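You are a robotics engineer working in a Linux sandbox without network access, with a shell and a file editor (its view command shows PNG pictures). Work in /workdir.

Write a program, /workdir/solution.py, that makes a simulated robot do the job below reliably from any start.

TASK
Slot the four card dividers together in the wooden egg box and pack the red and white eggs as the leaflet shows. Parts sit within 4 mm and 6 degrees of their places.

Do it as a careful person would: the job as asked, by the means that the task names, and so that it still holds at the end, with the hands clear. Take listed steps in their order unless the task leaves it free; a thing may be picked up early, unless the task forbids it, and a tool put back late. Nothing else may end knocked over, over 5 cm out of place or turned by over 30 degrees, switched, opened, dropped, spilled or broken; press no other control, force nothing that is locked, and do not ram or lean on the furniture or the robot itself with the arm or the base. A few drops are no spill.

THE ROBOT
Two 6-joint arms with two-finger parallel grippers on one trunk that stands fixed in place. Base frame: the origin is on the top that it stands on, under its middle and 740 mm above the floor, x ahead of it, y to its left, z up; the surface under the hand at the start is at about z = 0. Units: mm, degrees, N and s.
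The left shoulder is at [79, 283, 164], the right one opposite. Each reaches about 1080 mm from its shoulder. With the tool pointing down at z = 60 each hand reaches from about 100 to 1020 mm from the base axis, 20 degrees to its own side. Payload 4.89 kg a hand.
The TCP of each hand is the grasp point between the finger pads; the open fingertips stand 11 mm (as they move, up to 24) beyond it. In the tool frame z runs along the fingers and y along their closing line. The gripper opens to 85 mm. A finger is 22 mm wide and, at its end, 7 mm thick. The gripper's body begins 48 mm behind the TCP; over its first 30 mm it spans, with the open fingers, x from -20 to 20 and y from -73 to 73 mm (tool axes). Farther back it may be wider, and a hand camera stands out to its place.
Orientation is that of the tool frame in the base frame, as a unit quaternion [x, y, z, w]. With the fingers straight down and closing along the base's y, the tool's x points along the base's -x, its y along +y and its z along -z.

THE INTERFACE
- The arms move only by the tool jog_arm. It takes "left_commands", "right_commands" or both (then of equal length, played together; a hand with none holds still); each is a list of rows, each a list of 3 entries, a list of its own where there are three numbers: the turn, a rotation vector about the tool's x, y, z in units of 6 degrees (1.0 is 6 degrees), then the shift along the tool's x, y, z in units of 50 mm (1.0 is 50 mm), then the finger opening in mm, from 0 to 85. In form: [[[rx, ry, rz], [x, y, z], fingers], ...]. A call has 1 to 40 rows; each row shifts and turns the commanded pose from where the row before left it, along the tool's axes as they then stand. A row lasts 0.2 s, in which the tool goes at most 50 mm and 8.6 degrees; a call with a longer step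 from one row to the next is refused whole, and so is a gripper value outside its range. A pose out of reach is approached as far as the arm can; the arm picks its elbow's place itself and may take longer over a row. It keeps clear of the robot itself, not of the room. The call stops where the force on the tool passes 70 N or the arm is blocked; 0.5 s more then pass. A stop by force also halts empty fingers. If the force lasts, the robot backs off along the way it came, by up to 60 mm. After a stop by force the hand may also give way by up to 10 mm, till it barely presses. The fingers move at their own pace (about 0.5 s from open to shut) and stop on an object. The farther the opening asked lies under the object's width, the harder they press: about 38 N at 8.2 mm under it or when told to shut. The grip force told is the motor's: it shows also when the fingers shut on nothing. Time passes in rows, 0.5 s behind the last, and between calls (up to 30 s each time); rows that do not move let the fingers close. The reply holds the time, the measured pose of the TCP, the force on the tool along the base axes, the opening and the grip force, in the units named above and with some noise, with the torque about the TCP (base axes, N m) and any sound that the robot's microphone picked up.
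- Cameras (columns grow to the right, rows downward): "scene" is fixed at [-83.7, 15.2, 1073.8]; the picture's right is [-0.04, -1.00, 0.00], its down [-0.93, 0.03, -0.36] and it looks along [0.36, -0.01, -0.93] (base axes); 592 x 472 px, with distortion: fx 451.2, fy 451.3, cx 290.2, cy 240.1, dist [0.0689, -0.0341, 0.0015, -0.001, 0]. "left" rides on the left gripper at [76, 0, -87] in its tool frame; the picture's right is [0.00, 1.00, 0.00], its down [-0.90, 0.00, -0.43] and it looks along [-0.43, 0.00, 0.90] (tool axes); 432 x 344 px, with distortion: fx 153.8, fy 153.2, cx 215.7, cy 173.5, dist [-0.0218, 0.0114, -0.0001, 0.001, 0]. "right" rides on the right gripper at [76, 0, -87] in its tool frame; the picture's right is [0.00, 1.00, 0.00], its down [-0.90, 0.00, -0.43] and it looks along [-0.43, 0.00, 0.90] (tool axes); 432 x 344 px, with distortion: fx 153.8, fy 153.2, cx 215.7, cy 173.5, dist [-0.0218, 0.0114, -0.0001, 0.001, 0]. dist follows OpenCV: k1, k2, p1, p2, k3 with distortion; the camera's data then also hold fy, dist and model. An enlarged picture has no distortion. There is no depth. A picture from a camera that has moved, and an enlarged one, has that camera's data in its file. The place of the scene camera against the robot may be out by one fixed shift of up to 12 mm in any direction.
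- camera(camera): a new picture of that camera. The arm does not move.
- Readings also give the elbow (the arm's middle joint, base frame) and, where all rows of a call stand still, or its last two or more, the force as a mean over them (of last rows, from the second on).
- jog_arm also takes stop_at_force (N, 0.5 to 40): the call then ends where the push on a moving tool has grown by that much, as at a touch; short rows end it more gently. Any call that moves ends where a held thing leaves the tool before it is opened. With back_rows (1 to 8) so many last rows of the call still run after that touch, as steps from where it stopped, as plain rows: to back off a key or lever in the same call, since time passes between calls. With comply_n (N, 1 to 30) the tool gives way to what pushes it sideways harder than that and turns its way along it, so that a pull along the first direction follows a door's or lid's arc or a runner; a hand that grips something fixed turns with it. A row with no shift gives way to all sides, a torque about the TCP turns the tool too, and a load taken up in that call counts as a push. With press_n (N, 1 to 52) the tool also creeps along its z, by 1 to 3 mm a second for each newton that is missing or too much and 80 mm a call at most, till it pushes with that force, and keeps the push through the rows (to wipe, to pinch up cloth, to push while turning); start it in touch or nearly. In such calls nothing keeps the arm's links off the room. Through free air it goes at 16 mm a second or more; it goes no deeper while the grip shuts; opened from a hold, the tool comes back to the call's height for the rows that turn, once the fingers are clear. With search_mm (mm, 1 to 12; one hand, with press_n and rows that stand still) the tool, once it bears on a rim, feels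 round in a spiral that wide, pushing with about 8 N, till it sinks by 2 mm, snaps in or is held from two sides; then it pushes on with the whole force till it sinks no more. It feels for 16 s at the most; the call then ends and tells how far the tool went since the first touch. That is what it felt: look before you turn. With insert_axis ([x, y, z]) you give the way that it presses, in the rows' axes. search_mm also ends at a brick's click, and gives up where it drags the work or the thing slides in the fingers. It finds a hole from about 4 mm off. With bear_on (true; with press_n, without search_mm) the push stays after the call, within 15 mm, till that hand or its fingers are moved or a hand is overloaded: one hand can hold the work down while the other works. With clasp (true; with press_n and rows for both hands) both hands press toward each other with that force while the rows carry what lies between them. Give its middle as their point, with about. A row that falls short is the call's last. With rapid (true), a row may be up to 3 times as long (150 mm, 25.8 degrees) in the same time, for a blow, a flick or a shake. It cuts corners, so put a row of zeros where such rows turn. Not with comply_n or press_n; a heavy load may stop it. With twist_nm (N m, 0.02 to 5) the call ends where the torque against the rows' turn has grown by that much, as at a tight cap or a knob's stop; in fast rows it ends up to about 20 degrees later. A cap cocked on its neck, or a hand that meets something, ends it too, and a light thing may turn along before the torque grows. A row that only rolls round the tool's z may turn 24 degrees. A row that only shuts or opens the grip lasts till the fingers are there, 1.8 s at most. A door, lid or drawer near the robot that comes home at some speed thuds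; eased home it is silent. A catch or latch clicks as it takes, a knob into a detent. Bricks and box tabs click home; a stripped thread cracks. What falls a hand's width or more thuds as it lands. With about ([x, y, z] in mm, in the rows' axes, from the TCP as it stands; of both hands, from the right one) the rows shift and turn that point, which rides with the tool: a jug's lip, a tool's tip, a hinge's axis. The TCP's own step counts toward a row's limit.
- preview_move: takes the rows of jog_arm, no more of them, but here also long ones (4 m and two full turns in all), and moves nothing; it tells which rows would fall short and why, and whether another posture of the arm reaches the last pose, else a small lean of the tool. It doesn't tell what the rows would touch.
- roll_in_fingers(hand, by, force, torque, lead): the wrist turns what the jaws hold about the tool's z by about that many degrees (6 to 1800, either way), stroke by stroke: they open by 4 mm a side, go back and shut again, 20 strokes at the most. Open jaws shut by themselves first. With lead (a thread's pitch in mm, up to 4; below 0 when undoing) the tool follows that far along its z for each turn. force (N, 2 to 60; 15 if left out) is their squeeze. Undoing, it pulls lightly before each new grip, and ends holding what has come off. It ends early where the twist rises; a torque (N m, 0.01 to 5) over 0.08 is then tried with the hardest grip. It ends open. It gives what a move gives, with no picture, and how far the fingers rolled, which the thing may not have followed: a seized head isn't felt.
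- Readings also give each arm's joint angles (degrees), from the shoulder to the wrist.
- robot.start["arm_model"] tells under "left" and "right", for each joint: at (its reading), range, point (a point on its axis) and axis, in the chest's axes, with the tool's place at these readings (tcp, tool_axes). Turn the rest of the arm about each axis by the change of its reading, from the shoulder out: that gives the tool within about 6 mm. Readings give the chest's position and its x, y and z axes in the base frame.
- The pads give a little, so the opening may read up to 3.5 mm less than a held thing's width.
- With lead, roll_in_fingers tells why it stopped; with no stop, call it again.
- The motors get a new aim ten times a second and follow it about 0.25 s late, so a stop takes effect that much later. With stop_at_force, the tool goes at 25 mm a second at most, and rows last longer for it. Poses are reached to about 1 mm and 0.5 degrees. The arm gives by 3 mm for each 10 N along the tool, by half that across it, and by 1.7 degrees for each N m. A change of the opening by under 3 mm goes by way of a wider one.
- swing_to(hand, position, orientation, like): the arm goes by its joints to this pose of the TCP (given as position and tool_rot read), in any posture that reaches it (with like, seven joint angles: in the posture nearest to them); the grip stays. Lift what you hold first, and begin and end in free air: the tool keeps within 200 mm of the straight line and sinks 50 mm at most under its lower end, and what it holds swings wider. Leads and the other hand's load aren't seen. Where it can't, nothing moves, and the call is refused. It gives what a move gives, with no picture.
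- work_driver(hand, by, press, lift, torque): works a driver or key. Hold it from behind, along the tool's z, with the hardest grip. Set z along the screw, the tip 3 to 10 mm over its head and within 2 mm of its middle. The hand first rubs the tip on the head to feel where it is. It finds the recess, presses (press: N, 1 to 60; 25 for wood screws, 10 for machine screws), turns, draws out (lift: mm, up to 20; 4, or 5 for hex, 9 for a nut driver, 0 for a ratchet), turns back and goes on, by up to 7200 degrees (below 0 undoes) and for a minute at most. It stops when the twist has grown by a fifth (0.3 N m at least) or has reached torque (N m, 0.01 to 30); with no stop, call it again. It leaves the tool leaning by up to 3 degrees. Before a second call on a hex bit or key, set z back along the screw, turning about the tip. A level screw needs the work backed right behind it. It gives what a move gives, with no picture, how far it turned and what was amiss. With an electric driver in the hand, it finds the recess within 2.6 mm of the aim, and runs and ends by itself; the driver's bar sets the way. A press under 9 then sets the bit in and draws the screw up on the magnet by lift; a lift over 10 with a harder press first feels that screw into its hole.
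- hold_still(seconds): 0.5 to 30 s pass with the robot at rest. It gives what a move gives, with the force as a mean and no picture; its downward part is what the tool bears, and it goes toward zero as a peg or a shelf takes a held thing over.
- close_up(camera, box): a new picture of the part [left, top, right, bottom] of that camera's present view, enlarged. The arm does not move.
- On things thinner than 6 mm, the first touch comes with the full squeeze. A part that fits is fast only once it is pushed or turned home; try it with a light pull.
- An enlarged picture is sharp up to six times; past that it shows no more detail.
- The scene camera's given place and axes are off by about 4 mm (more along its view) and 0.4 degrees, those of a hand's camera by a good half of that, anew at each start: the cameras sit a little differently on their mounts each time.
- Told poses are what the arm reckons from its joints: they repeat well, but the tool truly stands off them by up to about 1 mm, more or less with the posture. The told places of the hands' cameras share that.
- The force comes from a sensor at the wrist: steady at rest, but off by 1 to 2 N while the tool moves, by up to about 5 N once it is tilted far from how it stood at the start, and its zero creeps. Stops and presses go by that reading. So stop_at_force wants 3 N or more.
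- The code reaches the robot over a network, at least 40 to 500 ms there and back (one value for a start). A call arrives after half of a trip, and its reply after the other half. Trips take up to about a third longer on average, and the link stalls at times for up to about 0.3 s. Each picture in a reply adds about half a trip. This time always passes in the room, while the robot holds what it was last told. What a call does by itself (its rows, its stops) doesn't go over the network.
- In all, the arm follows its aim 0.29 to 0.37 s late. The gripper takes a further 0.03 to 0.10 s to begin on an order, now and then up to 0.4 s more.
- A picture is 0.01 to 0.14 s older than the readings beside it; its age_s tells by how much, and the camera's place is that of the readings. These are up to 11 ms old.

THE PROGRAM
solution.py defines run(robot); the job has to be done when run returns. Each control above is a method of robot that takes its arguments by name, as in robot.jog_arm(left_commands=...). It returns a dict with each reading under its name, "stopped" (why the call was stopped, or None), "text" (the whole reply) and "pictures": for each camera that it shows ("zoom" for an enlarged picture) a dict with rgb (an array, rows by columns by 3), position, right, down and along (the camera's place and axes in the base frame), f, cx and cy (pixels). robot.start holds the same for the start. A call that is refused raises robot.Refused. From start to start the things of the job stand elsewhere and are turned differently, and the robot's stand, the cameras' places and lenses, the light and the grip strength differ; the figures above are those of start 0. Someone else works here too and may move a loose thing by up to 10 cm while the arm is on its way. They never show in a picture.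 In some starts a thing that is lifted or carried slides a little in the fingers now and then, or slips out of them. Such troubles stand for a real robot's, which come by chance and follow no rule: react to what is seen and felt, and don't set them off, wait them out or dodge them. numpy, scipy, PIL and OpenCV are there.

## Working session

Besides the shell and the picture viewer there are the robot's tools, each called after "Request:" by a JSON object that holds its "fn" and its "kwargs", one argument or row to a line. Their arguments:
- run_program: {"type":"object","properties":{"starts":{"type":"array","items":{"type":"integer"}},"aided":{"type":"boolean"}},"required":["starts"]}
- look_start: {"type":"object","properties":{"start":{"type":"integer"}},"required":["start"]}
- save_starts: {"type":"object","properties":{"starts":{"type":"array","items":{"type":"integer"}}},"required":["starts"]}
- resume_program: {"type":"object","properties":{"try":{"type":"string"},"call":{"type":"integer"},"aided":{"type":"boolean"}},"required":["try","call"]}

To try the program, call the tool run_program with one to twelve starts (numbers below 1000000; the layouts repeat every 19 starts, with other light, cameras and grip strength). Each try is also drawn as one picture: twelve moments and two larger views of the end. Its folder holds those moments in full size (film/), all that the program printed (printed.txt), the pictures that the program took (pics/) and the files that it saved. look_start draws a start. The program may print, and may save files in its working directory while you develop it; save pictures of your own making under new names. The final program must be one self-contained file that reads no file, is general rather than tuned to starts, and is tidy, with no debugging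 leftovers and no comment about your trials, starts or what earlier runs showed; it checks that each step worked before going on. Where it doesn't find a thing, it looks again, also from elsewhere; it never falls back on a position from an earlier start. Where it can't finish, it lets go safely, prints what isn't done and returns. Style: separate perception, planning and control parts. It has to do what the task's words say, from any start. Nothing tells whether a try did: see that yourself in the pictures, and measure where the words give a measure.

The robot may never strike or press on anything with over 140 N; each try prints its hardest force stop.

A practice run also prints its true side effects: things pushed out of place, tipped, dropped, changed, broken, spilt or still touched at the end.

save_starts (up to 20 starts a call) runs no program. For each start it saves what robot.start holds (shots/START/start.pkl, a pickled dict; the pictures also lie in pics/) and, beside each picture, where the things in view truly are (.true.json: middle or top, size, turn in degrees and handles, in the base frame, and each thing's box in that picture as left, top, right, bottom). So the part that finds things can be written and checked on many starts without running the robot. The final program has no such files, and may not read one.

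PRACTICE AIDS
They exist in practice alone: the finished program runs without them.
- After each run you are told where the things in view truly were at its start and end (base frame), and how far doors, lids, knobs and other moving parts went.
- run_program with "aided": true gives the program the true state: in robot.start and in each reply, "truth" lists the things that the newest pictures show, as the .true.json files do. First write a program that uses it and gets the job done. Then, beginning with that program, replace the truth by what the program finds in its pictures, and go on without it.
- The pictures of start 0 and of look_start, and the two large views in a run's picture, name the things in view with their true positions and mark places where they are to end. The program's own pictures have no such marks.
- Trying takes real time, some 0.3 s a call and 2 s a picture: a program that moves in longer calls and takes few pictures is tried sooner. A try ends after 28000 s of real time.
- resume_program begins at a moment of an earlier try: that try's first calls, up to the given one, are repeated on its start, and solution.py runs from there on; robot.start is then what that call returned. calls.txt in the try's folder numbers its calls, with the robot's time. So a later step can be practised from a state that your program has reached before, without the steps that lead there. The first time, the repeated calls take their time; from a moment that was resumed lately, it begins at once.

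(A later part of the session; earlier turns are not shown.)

```bash
cd /workdir && cat parts/33_grasps.py
```

```text
# =============================================================================
# Planning: grasps and places to put things down
# =============================================================================

HOVER = 55.0                # a hand takes its last look this far before a grasp
CARD_OPENING, CARD_GRIP_DEPTH = 20.0, 14.0
MEETING_GAP = 130.0         # a hand comes straight at the other's card from this far
CELL_OPENING = 50.0         # fits between the packed eggs
CELL_GRIP_HEIGHT = 27.2     # of the fingertips over the blunt end: on the belly, and about level with the dividers
MOST_LEAN = 68.0
EASY_STANDING, HAND_SWAP = 130.0, 100.0     # costs: of standing an egg up in the open, and of changing hands


@dataclass(frozen=True, eq=False)
class Transfer:
    """Which hand takes a thing, how, and where the thing is to end."""
    side: str
    thing: object
    grasp: Pose
    opening: float
    goal: object        # a groove, a cell, or an egg as it is to lie on the table
    cost: float

    @property
    def by_edges(self):
        return isinstance(self.thing, Card) and abs(self.thing.pose.axes[:, 1] @ self.grasp.axes[:, 1]) < 0.5


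def cheapest(transfers):
    return min(filter(None, transfers), key=lambda transfer: transfer.cost, default=None)


def grasp_costs(hand, poses, scene, least_room=1.5):
    """What speaks against closing or opening the fingers at each pose; infinite where the hand doesn't fit."""
    costs = np.array([80.0 * sum(span(pose.origin, bad.origin) < 12 and np.linalg.norm(pose.turn_to(bad)) < 25
                                 for bad in scene.failed) for pose in poses])
    for back in (0.0, HOVER, HOVER / 3):
        alive = np.flatnonzero(np.isfinite(costs))
        if len(alive):
            backed = [poses[k].backed(back) for k in alive]
            room, slack = hand.room(backed, scene), hand.slack(backed)
            tightness = 6 * np.maximum(8 - room, 0) + 2 * np.maximum(10 - slack, 0)
            costs[alive] = np.where((room > least_room) & (slack > 0), np.maximum(costs[alive], tightness), np.inf)
    return costs


def idle_place(hand, poses, other):
    """A place at which the other hand is out of the way of all these poses, or None."""
    return next((place for place in parking_places(other.side)
                 if hand.slack(poses, replace(other, pose=place)).min() > 0), None)


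def workable(hand, pose, other, scene):
    """Whether the hand can come to this pose and leave it again."""
    above = [pose.shifted(UP * 95), pose.backed(HOVER).shifted(UP * 45)]
    return (replace(hand, load=None).room(above, scene).min() > TRAVEL_ROOM + 2
            and idle_place(hand, [pose, pose.backed(HOVER), *above], other) is not None)


def cheapest_pose(hand, poses, costs, other, scene):
    """The workable pose that costs least, and its cost; None and infinity if there is none."""
    for k in np.argsort(costs)[:12]:
        if np.isfinite(costs[k]) and workable(hand, poses[k], other, scene):
            return poses[k], costs[k]
    return None, np.inf


def lean_of(pose):
    return angle_between(pose.axes[:, 2], -UP)


def pressing_pose(hand, point, other, scene):
    """A pose with the shut fingertips on this point, or None."""
    poses = [Pose(point + UP * PAD_HALF_WIDTH * abs(np.sin(np.radians(pitch))), pointing_down(yaw, pitch))
             .backed(fingertip_reach(0)) for yaw in range(0, 360, 15) for pitch in (0, 15, -15, 30, -30)]
    hand = replace(hand, opening=0.0)
    costs = grasp_costs(hand, [pose.shifted(UP * 8) for pose in poses], scene) + 0.1 * hand.travel_cost(poses)
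    return cheapest_pose(hand, poses, costs + [2 * lean_of(pose) for pose in poses], other, scene)[0]


def card_release(hand, groove, other, scene):
    """The tool's pose when the card that it holds sits in the groove, and its cost."""
    seat = scene.box @ groove
    poses = [place @ hand.load.pose.inverse() for place in (seat, seat @ HALF_TURN)]
    empty = replace(hand, opening=CARD_OPENING, load=None)
    return cheapest_pose(hand, poses, grasp_costs(empty, poses, scene) + 0.1 * hand.travel_cost(poses), other, scene)


def top_grasp(card, yaw, pitch):
    """The tool's pose when it pinches a card with this pose by the middle of its top edge."""
    depth = CARD_GRIP_DEPTH - PAD_HALF_WIDTH * abs(np.sin(np.radians(pitch)))
    return card @ Pose(-UP * depth, pointing_down(yaw, pitch)).backed(fingertip_reach(0))


def holding(hand, grasp, thing):
    return replace(hand, pose=grasp, load=thing.moved(grasp.inverse()))


def card_transfer(hand, card, groove, other, scene):
    """The most upright way for this hand to take a card by the middle of its top edge, or None."""
    hand, scene = replace(hand, opening=CARD_OPENING, load=None), scene.without(card)
    if angle_between(card.pose.axes[:, 2], UP) > 50:
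        return None
    for lean in (0, 10, 20, 30, 40):
        options = []
        for yaw, pitch in itertools.product((0, 180), {lean, -lean}):
            grasp = top_grasp(card.pose, yaw, pitch)
            _, cost = cheapest_pose(hand, [grasp], grasp_costs(hand, [grasp], scene), other, scene)
            if np.isfinite(cost):
                cost += card_release(holding(hand, grasp, card), groove, other, scene)[1]
            if np.isfinite(cost):
                options.append(Transfer(hand.side, card, grasp, CARD_OPENING, groove, cost + 2 * lean))
        if options:
            return cheapest(options)
    return None


def meeting_poses(giver, taker, groove, scene):
    """Where the hand that holds a card by its edges offers it, and where the other pinches it; or None."""
    held, taker = giver.load.pose, replace(taker, opening=CARD_OPENING, load=None)
    for pitch, z, x, swing, yaw in itertools.product((0, 20, -20), (150, 210), (300, 370, 230), (0, 25, -25), (0, 180)):
        across = heading(swing + (90 if taker.side == "left" else -90))
        top, face = unit(across + UP), unit(across - UP) * np.sign(held.axes[2, 1])
        card = Pose(np.array([x, 0.0, z]), np.column_stack([np.cross(face, top), face, top]))
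        offer, grasp = card @ held.inverse(), top_grasp(card, yaw, pitch)
        hands = replace(giver, pose=offer), holding(taker, grasp, replace(giver.load, pose=card))
        if all(a.slack([a.pose])[0] > 5 and a.slack([a.pose.backed(MEETING_GAP)], b)[0] > 0
               and a.room([a.pose, a.pose.backed(MEETING_GAP)], scene).min() > TRAVEL_ROOM + 5
               for a, b in (hands, hands[::-1])) and card_release(hands[1], groove, giver, scene)[0] is not None:
            return offer, grasp
    return None


def edge_grasps(card, offset):
    """The two poses in which the fingertips straddle a lying card this far from its middle, a little above it."""
    along = card.pose.axes[:, 0]
    face = Pose(card.centre + offset * along, np.column_stack([along, np.cross(card.face, along), card.face]))
    return [face @ Pose(np.zeros(3), pointing_down(yaw)).backed(fingertip_reach(CARD_HEIGHT) + 6) for yaw in (0, 180)]


def edge_transfer(hand, card, groove, other, scene):
    """Lift a lying card by its two long edges, near one end, to pass it to the other hand; or None."""
    scene, options = scene.without(card), []
    for (play, penalty), offset in itertools.product(((12.0, 0.0), (5.0, 25.0)), (62, -62, 50, -50)):
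        opened, poses = replace(hand, opening=CARD_HEIGHT + play, load=None), edge_grasps(card, offset)
        pose, cost = cheapest_pose(opened, poses, grasp_costs(opened, poses, scene, 0.8), other, scene)
        if pose is not None and lean_of(pose) < 50:
            cost += penalty - abs(offset) - 8 * min(opened.room([pose.backed(-10)], scene)[0], 1.0)
            options.append(Transfer(hand.side, card, pose.backed(-6), opened.opening, groove, cost))
    for option in sorted(options, key=lambda option: option.cost)[:4]:
        if meeting_poses(holding(replace(hand, opening=CARD_HEIGHT), option.grasp, card), other, groove, scene):
            return option
    return None


def card_drag(hand, card, other, scene):
    """The fingertips' pose on a fallen card and a shift that gives it more room and lays it flatter; or None."""
    scene, options = scene.without(card), []
    pose = pressing_pose(hand, card.centre + UP * 12 * (1 - card.face[2]), other, scene)
    if pose is None:
        return None
    body = card.pose.to_world(block_corners(np.linspace(-80, 80, 41), [0], [0, -14, -CARD_HEIGHT])) + UP * 3
    fingers = card.pose.to_world(block_corners([-60, 60], [0], [6, -CARD_HEIGHT - 6])) + UP * 14
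    shut, opened = replace(hand, opening=0.0), replace(hand, opening=CARD_HEIGHT + 12)
    for angle, length in itertools.product(range(0, 360, 30), (25, 45, 65, 100)):
        shift = length * heading(card.pose.yaw + angle)
        sweep = np.linspace(0, 1, 12)[:, None] * shift
        rubbing = np.maximum(1.5 - scene.distance(body + sweep[:, None]), 0).sum(axis=1)
        path = [pose.shifted(step + UP * 5) for step in sweep]
        if shut.room(path, scene).min() > 1 and hand.slack(path).min() > 0:
            above = [grasp.shifted(shift + UP * 60) for offset in (62, -62) for grasp in edge_grasps(card, offset)]
            arm_room = np.clip(np.minimum(opened.room(above, scene), opened.slack(above)).max(), -60, 25)
            finger_room = np.minimum(scene.distance(fingers + shift), 14).reshape(2, 2).min(axis=1).max()
            flatter = 0.4 * min(shift @ card.face, 20)
            options.append((finger_room + 0.4 * arm_room + flatter - 0.3 * rubbing.mean() - 0.01 * length, shift))
    return (pose, max(options, key=lambda option: option[0])[1]) if options else None


def egg_release(hand, goal, other, scene):
    """The tool's pose when the egg that it holds is at its goal, and its cost."""
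    axis = hand.pose.axes @ hand.load.axis
    axes = turn_onto(axis, UP) @ hand.pose.axes
    in_cell = goal in CELLS
    centre = cell_centre(scene.box, goal) if in_cell else goal.centre
    if in_cell:
        turns = scene.box.yaw + 45 - bearing(axes[:, 1]) + np.arange(0, 360, 90)
    elif goal.tilt < 1:
        turns = np.arange(0, 360, 15)
    else:
        axes, turns = turn(UP * (bearing(goal.axis) - bearing(axis))) @ hand.pose.axes, [0]
        axes = turn_onto(axes @ hand.load.axis, goal.axis) @ axes
    poses = [Pose(centre, turn(UP * angle) @ axes) @ Pose(-hand.load.centre, np.eye(3)) for angle in turns]
    empty = replace(hand, opening=release_opening(hand.load, in_cell), load=None)
    costs = grasp_costs(empty, [pose.shifted(UP * 7 * in_cell) for pose in poses], scene, 0.5)
    if in_cell:
        costs += [0.15 * span(pose.to_world(CAMERA_IN_TOOL)[:2], scene.box.origin[:2]) for pose in poses]
    return cheapest_pose(hand, poses, costs + 0.1 * hand.travel_cost(poses), other, scene)


def release_opening(held, in_cell):
    return CELL_OPENING if in_cell else min(held.width([0, 1, 0]) + 20, 85.0)


def free_spots(scene, near):
    """Bare places on the table, the roomiest and nearest first."""
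    points = grid(np.arange(110.0, 600.0, 15.0), np.arange(-620.0, 480.0, 15.0), 3.0).reshape(-1, 3)
    room = scene.distance_from_things(points)
    beside = np.abs(scene.leaflet.to_local(points) - [LEAFLET_DEPTH, 0, 0])[:, :2] - [LEAFLET_DEPTH, LEAFLET_WIDTH / 2]
    failed = [cdist(points[:, :2], [pose.origin[:2]])[:, 0] for pose in scene.failed]
    room = np.minimum.reduce([room, beside.max(axis=1), post_distance(points) - 30, *failed])
    reach = np.linalg.norm(np.abs(points[:, :2]) - np.abs(SHOULDER[:2]), axis=1)
    scores = np.where((room > 45) & (reach > 300), np.minimum(room, 85) - 0.04 * cdist(points, [near])[:, 0], -np.inf)
    spots = []
    while np.isfinite(scores.max()) and len(spots) < 12:
        spots.append(points[scores.argmax()] * [1, 1, 0])
        scores[cdist(points, spots[-1:])[:, 0] < 60] = -np.inf
    return spots


def table_release(hand, other, scene):
    """The tool's pose when its load, held as it is, rests on a bare spot; or None."""
    for spot in free_spots(scene, hand.pose.origin):
        poses = []
        for angle in range(0, 360, 30):
            pose = Pose(spot, turn(UP * angle) @ hand.pose.axes)
            spheres = hand.load.moved(pose).spheres
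            poses.append(pose.shifted(-UP * (spheres[:, 2] - spheres[:, 3]).min()))
        costs = grasp_costs(hand, [pose.shifted(UP * 10) for pose in poses], scene) + 0.1 * hand.travel_cost(poses)
        pose, _ = cheapest_pose(hand, poses, costs, other, scene)
        if pose is not None:
            return pose
    return None


def _egg_frame(egg, point):
    """A frame with z along the egg's axis and y level."""
    return Pose(point, turn(UP * bearing(egg.axis)) @ turn([0, egg.tilt, 0]))


def _best_grasp(hand, egg, poses, extra, other, scene):
    """The best of these grasps, with the opening that suits it and its cost; or None."""
    poses = [pose for pose in poses if lean_of(pose) < MOST_LEAN]
    if not poses:
        return None
    base = extra + 0.03 * hand.travel_cost(poses)
    base += np.array([0.02 * lean_of(pose) ** 2 + 100 * abs(pose.axes[2, 1]) for pose in poses])
    width = max(egg.width(pose.axes[:, 1]) for pose in poses)
    options = []
    for play, penalty in ((18.0, 0.0), (8.0, 20.0)):
        opened = replace(hand, opening=width + play, load=None)
        pose, cost = cheapest_pose(opened, poses, base + penalty + grasp_costs(opened, poses, scene), other, scene)
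        if pose is not None:
            options.append(Transfer(hand.side, egg, pose, opened.opening, None, cost))
    return cheapest(options)


def _with_goal(hand, grasps, goals, other, scene):
    """The grasp and the goal that cost least together, or None; the goals come best first."""
    best = None
    for option in sorted(filter(None, grasps), key=lambda option: option.cost)[:8]:
        loaded = holding(hand, option.grasp, option.thing)
        for rank, goal in enumerate(goals):
            if best is not None and best.cost < option.cost + 2 * rank + 15:
                break
            cost = option.cost + 2 * rank + egg_release(loaded, goal, other, scene)[1]
            if cost < (best.cost if best else np.inf):
                best = replace(option, goal=goal, cost=cost)
    return best


def packing_transfer(hand, egg, cell, other, scene):
    """Take the egg along its axis, high enough up to set it into a cell; or None."""
    scene, grasps = scene.without(egg), []
    for pitch in (0, 8, -8, 16, -16):
        height = CELL_GRIP_HEIGHT - EGG_HALF_LENGTH + PAD_HALF_WIDTH / 2 * abs(np.sin(np.radians(pitch)))
        tips = [_egg_frame(egg, egg.centre) @ Pose(UP * height, pointing_down(yaw, pitch)) for yaw in range(0, 360, 10)]
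        poses = [tip.backed(fingertip_reach(2 * EGG_RADIUS)) for tip in tips]
        grasps.append(_best_grasp(hand, egg, poses, 26.0 * (pitch / 8) ** 4, other, scene))
        if grasps[0] is not None and grasps[0].cost < 32:
            break
    return _with_goal(hand, grasps, [cell], other, scene)


def standing_transfer(hand, egg, other, scene):
    """Take the egg across its belly, at any slant to its axis, and stand it on a bare spot; or None."""
    goals = [Egg(egg.colour, spot, UP).resting_on(0.0) for spot in free_spots(scene.without(egg), egg.centre)]
    goals = [goal for goal in goals if egg.tilt > 5 or span(goal.centre, egg.centre) > 50]
    scene, grasps = scene.without(egg), []
    for pitch in range(-64, 65, 8):
        for depth in (8.0, 2.0, -4.0):
            tips = [_egg_frame(egg, egg.belly) @ Pose(np.zeros(3), pointing_down(yaw, pitch)) for yaw in range(0, 360, 15)]
            poses = [tip.backed(fingertip_reach(2 * EGG_RADIUS) - depth) for tip in tips if abs(tip.axes[2, 1]) < 0.55]
            grasps.append(_best_grasp(hand, egg, poses, 0.02 * pitch ** 2 + (8 - depth) ** 2, other, scene))
            if grasps[-1] is not None:
                break
    return _with_goal(hand, grasps, goals, other, scene)


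def shifting_transfer(hand, egg, other, scene):
    """Take a lying egg any way round and lay it level where it can be stood up; or None."""
    scene, grasps = scene.without(egg), []
    for yaw, depth in itertools.product(range(0, 180, 15), (8.0, 1.0, -5.0)):
        width = egg.width(heading(yaw + 90))
        poses = [Pose((egg.centre + egg.belly) / 2, pointing_down(yaw + half, pitch)).backed(fingertip_reach(width) - depth)
                 for half in (0, 180) for pitch in (0, 20, -20, 40, -40)]
        grasps.append(_best_grasp(hand, egg, poses, 3 * (width - 2 * EGG_RADIUS) + (8 - depth) ** 2, other, scene))
    if not any(grasps):
        return None
    spots = [spot for spot in free_spots(scene, egg.centre) if span(spot, egg.centre) > 40][:4]
    tilts = sorted({min(egg.tilt, 90), min(egg.tilt, 115)})
    best = None
    for count, (tilt, angle, spot) in enumerate(itertools.product(tilts, (0, 45, -45, 90, -90, 135, -135, 180), spots)):
        goal = Egg(egg.colour, spot, turn(UP * (bearing(egg.axis) + angle)) @ turn([0, tilt, 0]) @ UP).resting_on(0.0)
        option = _with_goal(hand, grasps, [goal], other, scene)
        sequel = option and (standing_transfer(hand, goal, other, scene) or standing_transfer(other, goal, hand, scene))
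        if sequel:
            cost = option.cost + max(sequel.cost - EASY_STANDING, 0) + HAND_SWAP * (sequel.side != hand.side)
            best = cheapest([best, replace(option, cost=cost)])
        if best and best.cost < 50 + 8 * count:
            break
    return best


def adapted_transfer(transfer, egg, hand, scene):
    """The transfer fitted to the egg as it was measured last; None if it has to be planned anew."""
    known = transfer.thing
    if span(egg.centre, known.centre) > 8 or angle_between(egg.axis, known.axis) > 6 or scene.cell_of(egg):
        return None
    if 0 < egg.foot - scene.support(egg.centre) < 2.5:
        egg = egg.resting_on(scene.support(egg.centre))
    spin = wrap(bearing(egg.axis) - bearing(known.axis)) if egg.tilt > 30 else 0.0
    grasp = Pose(egg.centre, turn(UP * spin)) @ transfer.grasp.shifted(-known.centre)
    fits = replace(hand, opening=transfer.opening).room([grasp], scene.without(egg))[0] > 0.3
    return replace(transfer, thing=egg, grasp=grasp) if fits else None


def next_card_transfer(hands, scene):
    """The next card to go into the box: first those with their slots up. None if no hand can take one."""
    grooves = [groove for groove in GROOVES[:2] if groove not in scene.filled]
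    cards = [card for card in scene.cards if card.slots_up == bool(grooves)]
    grooves = grooves or [groove for groove in GROOVES[2:] if groove not in scene.filled]
    fallen = [card for card in cards if card.fallen]
    for way, (hand, other) in itertools.product((card_transfer, edge_transfer), (hands, hands[::-1])):
        options = [way(hand, card, grooves[0], other, scene) for card in fallen or cards]
        if any(options):
            return cheapest(options)
    return None


def next_egg_transfer(hands, scene):
    """The next move of an egg: red before white, and straight into a cell where that can be done."""
    open_cells, loose = scene.open_cells(), scene.loose_eggs()
    colour = "red" if any(scene.plan[cell] == "red" for cell in open_cells) else "white"
    astray = [egg for egg in loose if scene.in_box(egg.centre)]
    due = astray or [egg for egg in loose if egg.colour == colour]
    neighbours = [egg for egg in loose if egg not in due and any(span(egg.centre, e.centre) < 110 for e in due)]

    def into_cell(hand, egg, other, scene):
        cells = [cell for cell in open_cells if scene.plan[cell] == egg.colour == colour
                 and all(e is egg or span(e.centre[:2], cell_centre(scene.box, cell)[:2]) > 48 for e in astray)]
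        cell = max(cells, key=lambda cell: span(cell_centre(scene.box, cell), egg.centre), default=None)
        return cell and packing_transfer(hand, egg, cell, other, scene)

    best, detour = None, 250 + 100 * scene.detours
    for way, eggs, effort in ((into_cell, due, 0), (standing_transfer, due, detour),
                              (shifting_transfer, due, 1.6 * detour + 70),
                              (standing_transfer, neighbours, 3.6 * detour),
                              (shifting_transfer, neighbours, 4.4 * detour)):
        for (hand, other), swap in ((hands, 0), (hands[::-1], HAND_SWAP)):
            if best is None or best.cost > effort + swap:
                option = cheapest(way(hand, egg, other, scene) for egg in eggs)
                best = cheapest([best, option and replace(option, cost=option.cost + effort + swap)])
    return best
```

```bash
cd /workdir && cat parts/32_routes.py parts/40_control.py
```

```text
# =============================================================================
# Planning: routes and viewpoints
# =============================================================================

TRAVEL_ROOM = 12.0          # kept from all things on the way
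TRAVEL_HEIGHT = 76.0        # fingers and load cross the table above any loose egg
SURVEY_HEIGHT = 440.0


def parking_places(side):
    """Poses in which an idle hand may wait; the outer ones swing its shoulder off the table."""
    if side == "left":
        return [Pose(np.array(place), pointing_down(0)) for place in ([450.0, 340, 430], [400.0, 335, 560])]
    places = ([450.0, -470, 430], [330.0, -720, 380], [150.0, -790, 380], [420.0, -330, 560])
    return [Pose(np.array(place), pointing_down(bearing(place - SHOULDER))) for place in places]


def straight(start, goal):
    count = int(max(span(start.origin, goal.origin) / 12, np.linalg.norm(start.turn_to(goal)) / 5)) + 1
    return [start.toward(goal, (k + 1) / count) for k in range(count)]


def by_joints(side, start, goal):
    ends = Posture(side, [start, goal]).joints
    count = int((np.abs(ends[1] - ends[0]) / [1.5, 1.5, 2, 3, 3, 5]).max()) + 1
    return [tool_pose(side, joints) for joints in np.linspace(*ends, count + 1)[1:]]


def routes(hand, goal, other, scene):
    """Clear paths to the goal, the simplest first: up, across and down."""
    least_slack = min(0.0, hand.slack([hand.pose], other)[0] - 2)
    outermost = np.concatenate([finger_spheres(hand.opening)] + ([] if hand.load is None else [hand.load.spheres]))

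    def reachable(path):
        smooth = (np.abs(np.diff(Posture(hand.side, path).joints, axis=0)) < 20).all()
        return smooth and hand.slack(path, other).min() >= least_slack

    def open_way(path):
        lowest = (Posture(hand.side, path).carried(outermost[:, :3])[..., 2] - outermost[:, 3]).min()
        return lowest > TRAVEL_HEIGHT and reachable(path) and hand.room(path, scene).min() > TRAVEL_ROOM

    def climbs_along(pose, direction):
        least_room = min(hand.room([pose], scene)[0], 2.0) - 2.0
        found = []
        for lift in (0, 20, 45, 70, 95, 150, 230, 330):
            path = [pose] + straight(pose, pose.shifted(direction * lift))
            if lift and (path[-1].origin[2] > 500 or not reachable(path) or hand.room(path, scene).min() < least_room):
                break
            if open_way(path[-1:]):
                found.append(path)
        return found

    def climbs(pose):
        """Straight ways from a pose up to where there is room to travel, slanting only if they must."""
        directions = [UP] + [UP + slant * heading(angle) for slant in (0.3, 0.8) for angle in range(0, 360, 45)]
        return next(filter(None, (climbs_along(pose, direction) for direction in directions)), [])

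    pairs = sorted(itertools.product(climbs(hand.pose), climbs(goal)), key=lambda pair: len(pair[0]) + len(pair[1]))
    for up, down in pairs:
        for across in (straight(up[-1], down[-1]), by_joints(hand.side, up[-1], down[-1])):
            if open_way(up[-1:] + across):
                yield up + across + down[::-1]

    chance = np.random.default_rng(0)
    for _ in range(150 if pairs else 0):
        up, down = pairs[chance.integers(len(pairs))]
        middle = Posture(hand.side, [up[-1], down[-1]]).joints.mean(axis=0)
        via = tool_pose(hand.side, middle + chance.normal(0, [20, 20, 25, 25, 15, 40]))
        if open_way([via]):
            across = by_joints(hand.side, up[-1], via) + by_joints(hand.side, via, down[-1])
            if open_way(across):
                yield up + across + down[::-1]


def viewpoints(hand, target, height, wanted, scene):
    """Poses with the tool this high and its camera over the target: first the near ones that show the wanted points."""
    offsets = (0.0, -0.2 * height, 0.3 * height, 0.6 * height)
    poses = [Pose(np.append(target[:2], height) + (offset + 30) * heading(yaw), pointing_down(yaw))
             for offset in offsets for yaw in range(-180, 180, 15)]
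    usable = (hand.slack(poses) > 5) & (hand.room(poses, scene) > TRAVEL_ROOM)
    costs = hand.travel_cost(poses) + 400 * np.repeat(np.abs(offsets), 24) / height
    for point in wanted:
        costs += [3 * max(-10 - pose.to_local(point)[0], 0) for pose in poses]
    return [poses[k] for k in np.argsort(costs) if usable[k]]


def calibration_poses(hand, scene):
    """Poses over the box that differ in their turn about the tool and in their height."""
    poses = [Pose(np.append(scene.box.origin[:2], 115.0), pointing_down(yaw)) for yaw in range(-180, 180, 10)]
    high = [pose.shifted(UP * 150) for pose in poses]
    usable = np.flatnonzero((hand.slack(poses) > 0) & (hand.slack(high) > 0) & (hand.room(poses, scene) > TRAVEL_ROOM))
    if not len(usable):
        return []
    rolls = Posture(hand.side, poses).joints[usable, 5]
    first, middle, last = (usable[np.abs(rolls - roll).argmin()] for roll in (-70, 20, 110))
    return [high[first], poses[first], poses[middle], poses[last], high[last]]


# =============================================================================
# Control
# =============================================================================

ROW_TURN, ROW_SHIFT, MOST_ROWS = 6.0, 50.0, 40
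EGG_SQUEEZE = 9.5           # the opening asked lies this far under an egg's width
EDGE_SQUEEZE = 3.0          # a card held by its edges is only just pinched


class Setback(Exception):
    """A step didn't go as expected; the job looks again and goes on from what it finds."""


def camera_pose(picture):
    axes = np.column_stack([picture["right"], picture["down"], picture["along"]])
    return Pose(np.array(picture["position"], float), Rotation.from_matrix(axes).as_matrix())


def eased(length):
    """Places, one a row, that cover a length given in full rows, starting and ending gently."""
    for count in itertools.count(1):
        speeds = np.minimum(np.minimum(np.arange(1, count + 1), np.arange(count, 0, -1)) / 4, 1)
        if speeds.sum() >= length:
            return np.cumsum(speeds) * length / speeds.sum()


class Arm:
    """One arm with its gripper and camera."""

    def __init__(self, robot, side):
        self.robot, self.side = robot, side
        self._read(robot.start)
        self.aim, self.fingers, self.load = self.pose, 85.0, None
        self.lens = robot.start["pictures"][side]
        self.told_mount = self.mount = self.pose.inverse() @ camera_pose(self.lens)

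    @property
    def hand(self):
        return Hand(self.side, self.pose, max(self.opening, self.fingers), self.load)

    def _read(self, reply):
        axes = Rotation.from_quat(reply[f"{self.side}_tool_rot"]).as_matrix()
        self.pose = Pose(np.array(reply[f"{self.side}_position"], float), axes)
        self.opening = float(reply[f"{self.side}_opening"])
        self.force = np.array(reply[f"{self.side}_wrist_force"], float)

    def _play(self, poses, **options):
        """Run one row for each pose, and tell whether the call was stopped."""
        rows = [[(a.turn_to(b) / ROW_TURN).tolist(), (a.to_local(b.origin) / ROW_SHIFT).tolist(), self.fingers]
                for a, b in zip([self.aim] + poses, poses)]
        try:
            reply = self.robot.jog_arm(**{f"{self.side}_commands": rows}, **options)
        except self.robot.Refused as refusal:
            raise Setback(f"a move was refused: {refusal}") from refusal
        self._read(reply)
        self.aim = self.pose if reply["stopped"] else poses[-1]
        if self.load is not None and self.opening < self.fingers + 1.2:
            self.set_fingers(self.fingers + 8)
            raise Setback(f"the {self.side} hand has lost what it held")
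        return bool(reply["stopped"])

    def can_follow(self, path):
        """Ask the robot whether it reaches every pose of a path."""
        poses = path[::-1][::len(path) // MOST_ROWS + 1][::-1]
        rows = [[(a.turn_to(b) / ROW_TURN).tolist(), (a.to_local(b.origin) / ROW_SHIFT).tolist(), self.fingers]
                for a, b in zip([self.aim] + poses, poses)]
        try:
            return "fall short" not in self.robot.preview_move(**{f"{self.side}_commands": rows})["text"]
        except self.robot.Refused:
            return False

    def follow(self, path, pace=1.0):
        """Move through free air."""
        path = [self.aim] + path
        step = 46.0 if self.load is None else 34.0
        lengths = [max(span(a.origin, b.origin) / step, np.linalg.norm(a.turn_to(b)) / 8.2) / pace
                   for a, b in zip(path, path[1:])]
        marks = np.append(0, np.cumsum(lengths) + 1e-9)
        calls = int(marks[-1] / (MOST_ROWS - 5)) + 1
        for call in range(calls):
            places = np.interp(marks[-1] * call / calls + eased(marks[-1] / calls), marks, np.arange(len(path)))
            poses = [path[int(place)].toward(path[min(int(place) + 1, len(path) - 1)], place % 1) for place in places]
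            if self._play(poses + poses[-1:]) or span(self.pose.origin, self.aim.origin) > 8:
                self.aim = self.pose
                self.pause()
                raise Setback(f"the {self.side} arm was held up on its way")
        self.aim = self.aim.toward(self.pose, 0.3)

    def feel(self, goal, force, gentle):
        """Move straight, the last stretch slowly, and tell whether something resisted with this force."""
        length = span(goal.origin, self.aim.origin)
        brisk = max(length - gentle, 0.0)
        places = np.append(np.linspace(0, brisk, int(np.ceil(brisk / 4.8)) + 1)[1:],
                           np.linspace(brisk, length, int((length - brisk) / 1.2) + 2)[1:])
        poses = [self.aim.toward(goal, place / length) for place in places]
        return any(self._play(poses[k:k + MOST_ROWS], stop_at_force=force) for k in range(0, len(poses), MOST_ROWS))

    def drag(self, shift, force):
        """Move level, stretch by stretch, while the fingertips press down; stop where that is resisted."""
        stretches = int(np.ceil(np.linalg.norm(shift) / 13))
        for _ in range(stretches):
            poses = [self.aim.shifted(shift * share / stretches) for share in (0, 0, 0, 0.3, 0.6, 1)]
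            self._play(poses, press_n=force)
            if self.force @ unit(shift) < -force:
                break
        self.aim = self.pose

    def withdraw(self, shift):
        self.follow([self.aim.shifted(shift)], 0.4)

    def pause(self):
        self._play([self.aim])

    def set_fingers(self, opening):
        self.load, self.fingers = None, float(np.clip(opening, 0, 85))
        self.pause()

    def grip(self, thing, width, squeeze):
        """Close on a thing, and tell whether the fingers stopped at its width."""
        self.set_fingers(width - squeeze)
        self.pause()
        if self.fingers + 1.2 < self.opening < width + 5:
            self.load = thing.moved(self.pose.inverse())
        return self.load is not None

    def look(self, points=None):
        """A picture of the hand's camera, enlarged to these points if there are any."""
        if points is None:
            picture = self.robot.camera(camera=self.side)["pictures"][self.side]
        else:
            local = (self.pose @ self.mount).to_local(points).reshape(-1, 3)
            size = np.array(np.shape(self.lens["rgb"])[1::-1], float)
            pixels = local[:, :2] / np.maximum(local[:, 2:], 10) * self.lens["f"] + [self.lens["cx"], self.lens["cy"]]
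            low, high = np.clip([pixels.min(axis=0), pixels.max(axis=0)], 0, size)
            half = size / 2 * np.clip(((high - low) / size).max(), 1 / 6, 1)
            middle = np.clip((low + high) / 2, half, size - half)
            box = np.round([middle - half, middle + half]).ravel().tolist()
            picture = self.robot.close_up(camera=self.side, box=box)["pictures"]["zoom"]
        tool = Pose(self.pose.origin, camera_pose(picture).axes @ self.told_mount.axes.T)
        return View(picture, tool, self.mount, self.opening)


class Arms:
    """Both arms, kept out of each other's way."""

    def __init__(self, robot, scene):
        self.scene = scene
        self.left, self.right = Arm(robot, "left"), Arm(robot, "right")

    def __iter__(self):
        return iter((self.left, self.right))

    def __getitem__(self, side):
        return self.left if side == "left" else self.right

    def other(self, arm):
        return self.right if arm is self.left else self.left

    def go(self, arm, goal):
        """Move one arm while the other stands still, and tell whether there was a way."""
        if span(arm.pose.origin, goal.origin) < 2 and np.linalg.norm(arm.pose.turn_to(goal)) < 1:
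            return True
        for path in itertools.islice(routes(arm.hand, goal, self.other(arm).hand, self.scene), 5):
            if arm.can_follow(path):
                arm.follow(path)
                return True
        return False

    def park(self, arm):
        return any(self.go(arm, place) for place in parking_places(arm.side))

    def travel(self, arm, goal, then=()):
        """Take a hand to the goal; the other arm makes room for that and for the poses that follow."""
        other = self.other(arm)
        if other.pose.origin[2] < UNSEEN_HEIGHT:
            self.park(other)
        for _ in range(2):
            for place in [other.pose] + parking_places(other.side):
                clear = arm.hand.slack([goal, *then], replace(other.hand, pose=place)).min() > -4
                if clear and self.go(other, place) and self.go(arm, goal):
                    return
            self.park(arm)
        raise Setback(f"the {arm.side} hand has no clear way")

    def look(self, arm, points=None):
        """A picture in which the arms and what the hand holds are blanked."""
        view = arm.look(points)
        for each in self:
            posture = each.hand.posture
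            for name in posture.rods:
                centres, radii = posture.link_spheres([name])
                ahead = view.camera.to_local(centres[0])[:, 2] > radii
                view.hide_spheres(np.column_stack([centres[0], radii])[ahead])
        if arm.load is not None:
            view.hide_spheres(arm.load.moved(view.tool).spheres, 2.0 * isinstance(arm.load, Egg))
        view.hide(self.other(arm).pose.to_world(block_corners([-55, 100], [-70, 70], [25, -170])))
        return view
```

```bash
cd /workdir && cat parts/31_scene.py; cat debug.py; cat lg.sh; ls runs 2>/dev/null | tail -15; ls
```

```text
# =============================================================================
# Planning: what stands where, and how much room a hand has
# =============================================================================

SIDE_LIMIT = 612.0          # the arms stay to the right of this y
UNSEEN_HEIGHT = 300.0       # before the first look, anything may stand this high
RACK_HALF_SIZE, CLOTH_HEIGHT = (95.0, 24.0), 66.0


def prism_distance(sideways, upward):
    """Signed distance from an upright prism, given the distances from its side and its top."""
    return np.hypot(np.maximum(sideways, 0), np.maximum(upward, 0)) + np.minimum(np.maximum(sideways, upward), 0)


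class Patch:
    """A region of the table."""

    def __init__(self, mask=np.zeros(MAP_POINTS.shape[:2], bool)):
        self.mask = mask
        self.distances = np.full(mask.shape, 1000.0)
        if mask.any():
            self.distances = (ndimage.distance_transform_edt(~mask) - ndimage.distance_transform_edt(mask)) * MAP_STEP

    def distance(self, points):
        cells = np.round((points[..., :2] - MAP_POINTS[0, 0, :2]) / MAP_STEP).astype(int)
        cells = np.clip(cells, 0, np.array(self.mask.shape) - 1)
        return self.distances[cells[..., 0], cells[..., 1]]


@dataclass
class Scene:
    leaflet: Pose = None
    plan: dict = None                               # cell -> colour
    box: Pose = None
    tray: Patch = field(default_factory=Patch)
    cloth: Patch = field(default_factory=Patch)
    rack: list = field(default_factory=list)        # the poses that cards have in it
    cards: list = field(default_factory=list)       # those not yet in the box
    filled: list = field(default_factory=list)      # the grooves that hold a card
    eggs: list = field(default_factory=list)        # loose and packed
    failed: list = field(default_factory=list)      # tool poses at which taking or setting down didn't work
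    detours: int = 0                                # eggs set down on the table since the last one was packed

    def remove(self, thing):
        self.eggs = [egg for egg in self.eggs if egg is not thing]
        self.cards = [card for card in self.cards if card is not thing]

    def without(self, thing):
        scene = replace(self)
        scene.remove(thing)
        return scene

    def missing_cards(self):
        """For each card that hasn't been found, whether its slots belong on top."""
        found = [card.slots_up for card in self.cards] + [groove in GROOVES[:2] for groove in self.filled]
        return ([True] * (2 - found.count(True)) + [False] * (2 - found.count(False)))[:len(GROOVES) - len(found)]

    def eggs_missing(self):
        colours = [egg.colour for egg in self.eggs]
        return any(colours.count(colour) < list(self.plan.values()).count(colour) for colour in ("red", "white"))

    def all_cards(self):
        return self.cards + [Card(self.box @ groove, groove in GROOVES[:2]) for groove in self.filled]

    def groove_of(self, card):
        """The groove in which this card sits as it should, or None."""
        for groove in GROOVES[:2] if card.slots_up else GROOVES[2:]:
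            ends = (self.box @ groove).to_local(card.pose.to_world([[-70, 0, 0], [70, 0, 0]]))
            if groove not in self.filled and np.abs(np.abs(ends) - [70, 0, 0]).max() < 3:
                return groove
        return None

    def left_to_do(self):
        cells = CELLS if self.box is None or self.plan is None else self.open_cells()
        return f"{len(GROOVES) - len(self.filled)} dividers and {len(cells)} eggs are not in their places"

    def in_box(self, point):
        return bool(np.abs(self.box.to_local(point)[:2]).max() < BOX_OUTER)

    def behind_box(self, point, eye):
        """Whether the box may hide part of a thing that lies beside it."""
        thing, eye = self.box.to_local([point, eye])
        wall = np.abs(thing[:2]).argmax()
        return thing[2] < BOX_RIM and abs(thing[wall]) > BOX_OUTER > eye[wall] * np.sign(thing[wall])

    def move_box(self, box):
        """Take the box's new place, along with what lies in it."""
        if self.box is not None:
            box = Pose(box.origin, turn(UP * (self.box.yaw + wrap(box.yaw - self.box.yaw, 90))))
            self.eggs = [egg.moved(box @ self.box.inverse()) if self.in_box(egg.centre) else egg for egg in self.eggs]
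        self.box = box

    def support(self, point):
        """The height of what an egg rests on here."""
        if self.in_box(point):
            return self.box.origin[2] + BOX_FLOOR
        if any((np.abs(slot.to_local(point)[:2]) < RACK_HALF_SIZE).all() for slot in self.rack):
            return RACK_HEIGHT
        return TRAY_PLATE if self.tray.distance(point) < 0 else 0.0

    def cell_of(self, egg):
        """The cell in which this egg sits as the leaflet shows, or None."""
        for cell in CELLS:
            offset = egg.centre - cell_centre(self.box, cell)
            if self.plan[cell] == egg.colour and egg.tilt < 5 and np.hypot(*offset[:2]) < 3 and abs(offset[2]) < 5:
                return cell
        return None

    def loose_eggs(self):
        return [egg for egg in self.eggs if self.cell_of(egg) is None]

    def open_cells(self):
        packed = [self.cell_of(egg) for egg in self.eggs]
        return [cell for cell in CELLS if cell not in packed]

    def distance(self, points):
        """How far these points lie from anything but the robot."""
        if self.leaflet is None:
            return points[..., 2] - UNSEEN_HEIGHT
        sheet = sheet_frame(self.leaflet).to_local(points)
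        beyond = np.stack([sheet[..., 2], np.abs(sheet[..., 1]) - LEAFLET_WIDTH / 2,
                           points[..., 2] - LEAFLET_LENGTH * np.cos(np.radians(LEAFLET_LEAN))])
        back_wall = self.leaflet.origin[0] + LEAFLET_DEPTH + 20 - points[..., 0]
        distance = np.minimum.reduce([points[..., 2], beyond.max(axis=0) - 5, back_wall, SIDE_LIMIT - points[..., 1]])
        low = points[..., 2] < 150
        distance[low] = np.minimum(distance[low], self.distance_from_things(points[low]))
        return distance

    def distance_from_things(self, points):
        heights = points[:, 2]
        cloth = self.cloth.distance(points)
        parts = [prism_distance(self.tray.distance(points) + 8, heights - TRAY_CUPS),
                 prism_distance(cloth, heights - np.clip(25 - cloth, 25, CLOTH_HEIGHT))]
        if self.box is not None:
            out = np.abs(self.box.to_local(points)[:, :2]).max(axis=1)
            parts.append(prism_distance(out - BOX_OUTER, heights - BOX_FLOOR))
            parts.append(prism_distance(np.maximum(out - BOX_OUTER, BOX_INNER - out), heights - BOX_RIM))
        parts += [block_distance(card.pose.to_local(points), CARD_MIDDLE.origin, CARD_HALF_SIZE)
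                  for card in self.all_cards()]
        parts += [block_distance(slot.to_local(points), -UP * RACK_CARD_TOP, [*RACK_HALF_SIZE, RACK_HEIGHT])
                  for slot in self.rack]
        for egg in self.eggs:
            spheres = egg.spheres[::3]
            parts.append((cdist(points, spheres[:, :3]) - spheres[:, 3]).min(axis=1))
        return np.minimum.reduce(parts)


@dataclass(frozen=True, eq=False)
class Hand:
    """An arm as planning sees it; its load is an egg or a card in the tool's frame."""
    side: str
    pose: Pose
    opening: float
    load: object = None

    @property
    def posture(self):
        return Posture(self.side, [self.pose])

    def _spheres(self, body_margin):
        parts = [finger_spheres(self.opening), hand_spheres(self.opening) + [0, 0, 0, body_margin]]
        return np.concatenate(parts + ([] if self.load is None else [self.load.spheres]))

    def room(self, poses, scene):
        """At each pose, the least gap to the things around; body and links must keep farther off than the fingers."""
        posture, spheres = Posture(self.side, poses), self._spheres(4.0)
        links, radii = posture.link_spheres(["elbow", "forearm", "wrist 1", "wrist 2", "wrist 3"])
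        points = np.concatenate([posture.carried(spheres[:, :3]), links], axis=1)
        return (scene.distance(points) - np.append(spheres[:, 3], radii + 12)).min(axis=1)

    def slack(self, poses, other=None):
        """At each pose, how much nearer the arm may come to the robot itself; below zero where it can't stand."""
        posture, spheres = Posture(self.side, poses), self._spheres(0.0)
        spheres = spheres[(spheres[:, 3] > 1) | (spheres[:, 2] > fingertip_reach(self.opening) - 2)]
        hand = posture.carried(spheres[:, :3]), spheres[:, 3]
        wrist = posture.link_spheres(["wrist 1", "wrist 2", "wrist 3"])
        links = posture.link_spheres(["shoulder", "upper arm", "elbow", "forearm"])
        trunk = ["foot", "column", "shoulder", "upper arm"]
        gaps = [posture.distance(hand[0], trunk + ["forearm"]) - hand[1] - 27,
                posture.distance(wrist[0], trunk) - wrist[1] - 27]
        gaps += [post_distance(points) - radii - margin for (points, radii), margin in ((hand, 10), (wrist, 20), (links, 20))]
        if other is not None:
            second, frame = other.posture, other.pose
            for points, radii in (hand, wrist, links):
                gripper = block_distance(frame.to_local(points), [20, 0, -65], [80, 75, 105])
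                gaps.append(np.minimum(second.distance(points), gripper) - radii - 27)
        return np.where(posture.in_range, np.concatenate(gaps, axis=1).min(axis=1), -1000.0)

    def travel_cost(self, poses):
        """The largest joint turn that each pose takes from here."""
        return np.abs(Posture(self.side, poses).joints - self.posture.joints).max(axis=1)




# ---- development only ----
import pickle as _pk, time as _tm, traceback as _tb, dataclasses as _dc
np.set_printoptions(precision=1,suppress=True,linewidth=200)
_LOG=[];_REC=[];_T=[0.0];_N=[0];_TRUTH=[None]
_print=print
_LIMIT=1800
def print(*a): _LOG.append(f'{_N[0]:4d} {_T[0]:6.1f} '+' '.join(_fmt(x) for x in a))
def _fmt(x):
    if isinstance(x,Pose): return f'<{x.origin} y{x.yaw:.1f}'+(f' l{lean_of(x):.0f}>' if 1<lean_of(x)<179 else '>')
    if isinstance(x,Egg): return f'{x.colour[0].upper()}{x.centre} t{x.tilt:.0f}'+(f' b{bearing(x.axis):.0f}' if x.tilt>1 else '')
    if isinstance(x,Card): return f'card{_fmt(x.pose)}{"U" if x.slots_up else "D"}'+(f' c{x.centre} pitch{np.degrees(np.arcsin(x.pose.axes[2,0])):.0f} top{angle_between(x.pose.axes[:,2],UP):.0f}' if x.fallen else '')
    if isinstance(x,Transfer): return f'{x.side} {_fmt(x.thing)} g{_fmt(x.grasp)} o{x.opening:.0f} -> {_fmt(x.goal)} c{x.cost:.0f}'
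    if isinstance(x,(float,np.floating)): return f'{x:.2f}'
    if isinstance(x,(list,tuple)): return '('+', '.join(map(_fmt,x))+')'
    if isinstance(x,View): return f'pic{x._n}'
    if isinstance(x,Arm): return x.side
    return str(x)
_memo={}
def _enc(x):
    if isinstance(x,View): return dict(_t='View',picture=x._pic,n=x._n,tool=_enc(x.tool),camera=_enc(x.camera),opening=x._opening,truth=x._truth,mask=cv2.imencode('.png',np.isnan(x.logs[...,0]).astype(np.uint8))[1])
    if isinstance(x,Patch): return dict(_t='Patch',mask=cv2.imencode('.png',x.mask.astype(np.uint8))[1])
    if any(x is g for g in GROOVES): return dict(_t='groove',k=GROOVES.index(x))
    if _dc.is_dataclass(x): return dict(_t=type(x).__name__,**{f.name:_enc(getattr(x,f.name)) for f in _dc.fields(x)})
    if isinstance(x,(list,tuple)): return type(x)(map(_enc,x))
    return x
_vi=View.__init__
def _vinit(self,picture,tool,mount,opening):
    _vi(self,picture,tool,mount,opening); self._n=_N[0]; self._opening=opening; self._truth=_TRUTH[0]
    self._pic={**picture,'rgb':cv2.imencode('.png',np.asarray(picture['rgb'],np.uint8))[1]}
View.__init__=_vinit
def _spy(name,show):
    f=globals().get(name)
    if f is None: return
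    def g(*a):
        e=_enc(a); t=_tm.process_time(); r=f(*a); t=_tm.process_time()-t
        _REC.append((name,_N[0],e,_enc(r)))
        if show is not None: print(name,*[a[k] for k in show],'=>',r,*([f'[{t:.1f}s]'] if t>1 else []))
        return r
    globals()[name]=g
for _n,_s in dict(search_box=[],fit_box=[],fit_mount=[2],find_leaflet=[],read_plan=None,find_clutter=None,spot_eggs=None,spot_cards=None,fit_card=[1],notch_contrast=[],held_card=[1],held_egg=[1],measure_egg=[1,2],next_card_transfer=[],next_egg_transfer=[],card_rise=[],egg_release=None,card_release=None,spot_fallen_card=[2],measure_fallen_card=[],refit_fallen_card=[1],card_drag=[],stands_upright=[],table_release=[]).items(): _spy(_n,_s)
def _note(cls,name):
    f=getattr(cls,name)
    def g(self,*a,**k):
        print('#',name,*a[:2]); return f(self,*a,**k)
    setattr(cls,name,g)
for _n in [n for n in vars(Job) if n[0]!='_' and n not in('step','work','deliver') and callable(vars(Job)[n])]: _note(Job,_n)
for _n in ('survey','calibrate'): _note(Surveyor,_n)
class _Robot:
    def __init__(s,r): s.r=r; s.start=r.start; s.Refused=r.Refused
    def __getattr__(s,name):
        def call(**k):
            if _T[0]>_LIMIT: raise RuntimeError('too long')
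            rep=getattr(s.r,name)(**k); _N[0]+=1; _T[0]=rep.get('t',_T[0])
            if name in('camera','close_up'): _TRUTH[0]=rep.get('truth')
            if name=='jog_arm':
                side='left' if 'left_commands' in k else 'right'
                extra=[l[:130] for l in rep['text'].split('\n') if not l.startswith(('left_','right_','t:','pressed','chest','stops so','hardest','head')) and 'joints allow' not in l and 'by as much as was asked' not in l]
                print('   jog',side[0],len(k[side+'_commands']),k.get('stop_at_force',''),rep[side+'_position'],'F',rep[side+'_wrist_force'],'M',rep[side+'_torque'],rep[side+'_opening'],rep[side+'_finger_force'],'STOP' if rep['stopped'] else '')
                if extra: print('!!',extra)
            if name=='preview_move' and 'every row' not in rep['text']: print('!! preview',rep['text'][:200])
            return rep
        return call
_run=run
MOST_SETBACKS=12
def run(robot):
    t=_tm.process_time(); w=_tm.time()
    try: _run(_Robot(robot))
    except Exception: print('!! CRASH',_tb.format_exc()[-900:])
    open('log.txt','w').write('\n'.join(_LOG)+'\n'); _pk.dump(_REC,open('rec.pkl','wb'))
    for l in [l for l in _LOG if '!!' in l or 'Looking again' in l][:8]: _print(l[:1000 if 'CRASH' in l else 150])
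    _print(_LOG[-1][-120:],f'cpu {_tm.process_time()-t:.0f} wall {_tm.time()-w:.0f}')
#!/bin/sh
# lg.sh run lo hi [nojog]
awk -v a=$2 -v b=$3 '$1>=a && $1<=b' runs/$1/log.txt | { [ -n "$4" ] && grep -v "   jog" || cat; } | sed 's/\([0-9]\.[0-9]\)0\b/\1/g; s/  */ /g' | cut -c1-${W:-170}
020_start58
020_start60
020_start65
021_start40
021_start48
021_start68
021_start69
021_start70
021_start71
021_start72
021_start73
021_start74
021_start75
021_start76
021_start77
a1.py
a2.py
a3.py
base_explore.py
build.sh
cl.sh
debug.py
dev.py
e.py
ed.py
fc.py
lg.sh
losses.py
mont.py
parts
pics
runs
shots
solution.py
start0
t1.py
t2.py
t3.py
t4.py
t5.py
t6.py
t_prev.py
tmp
util.py
```

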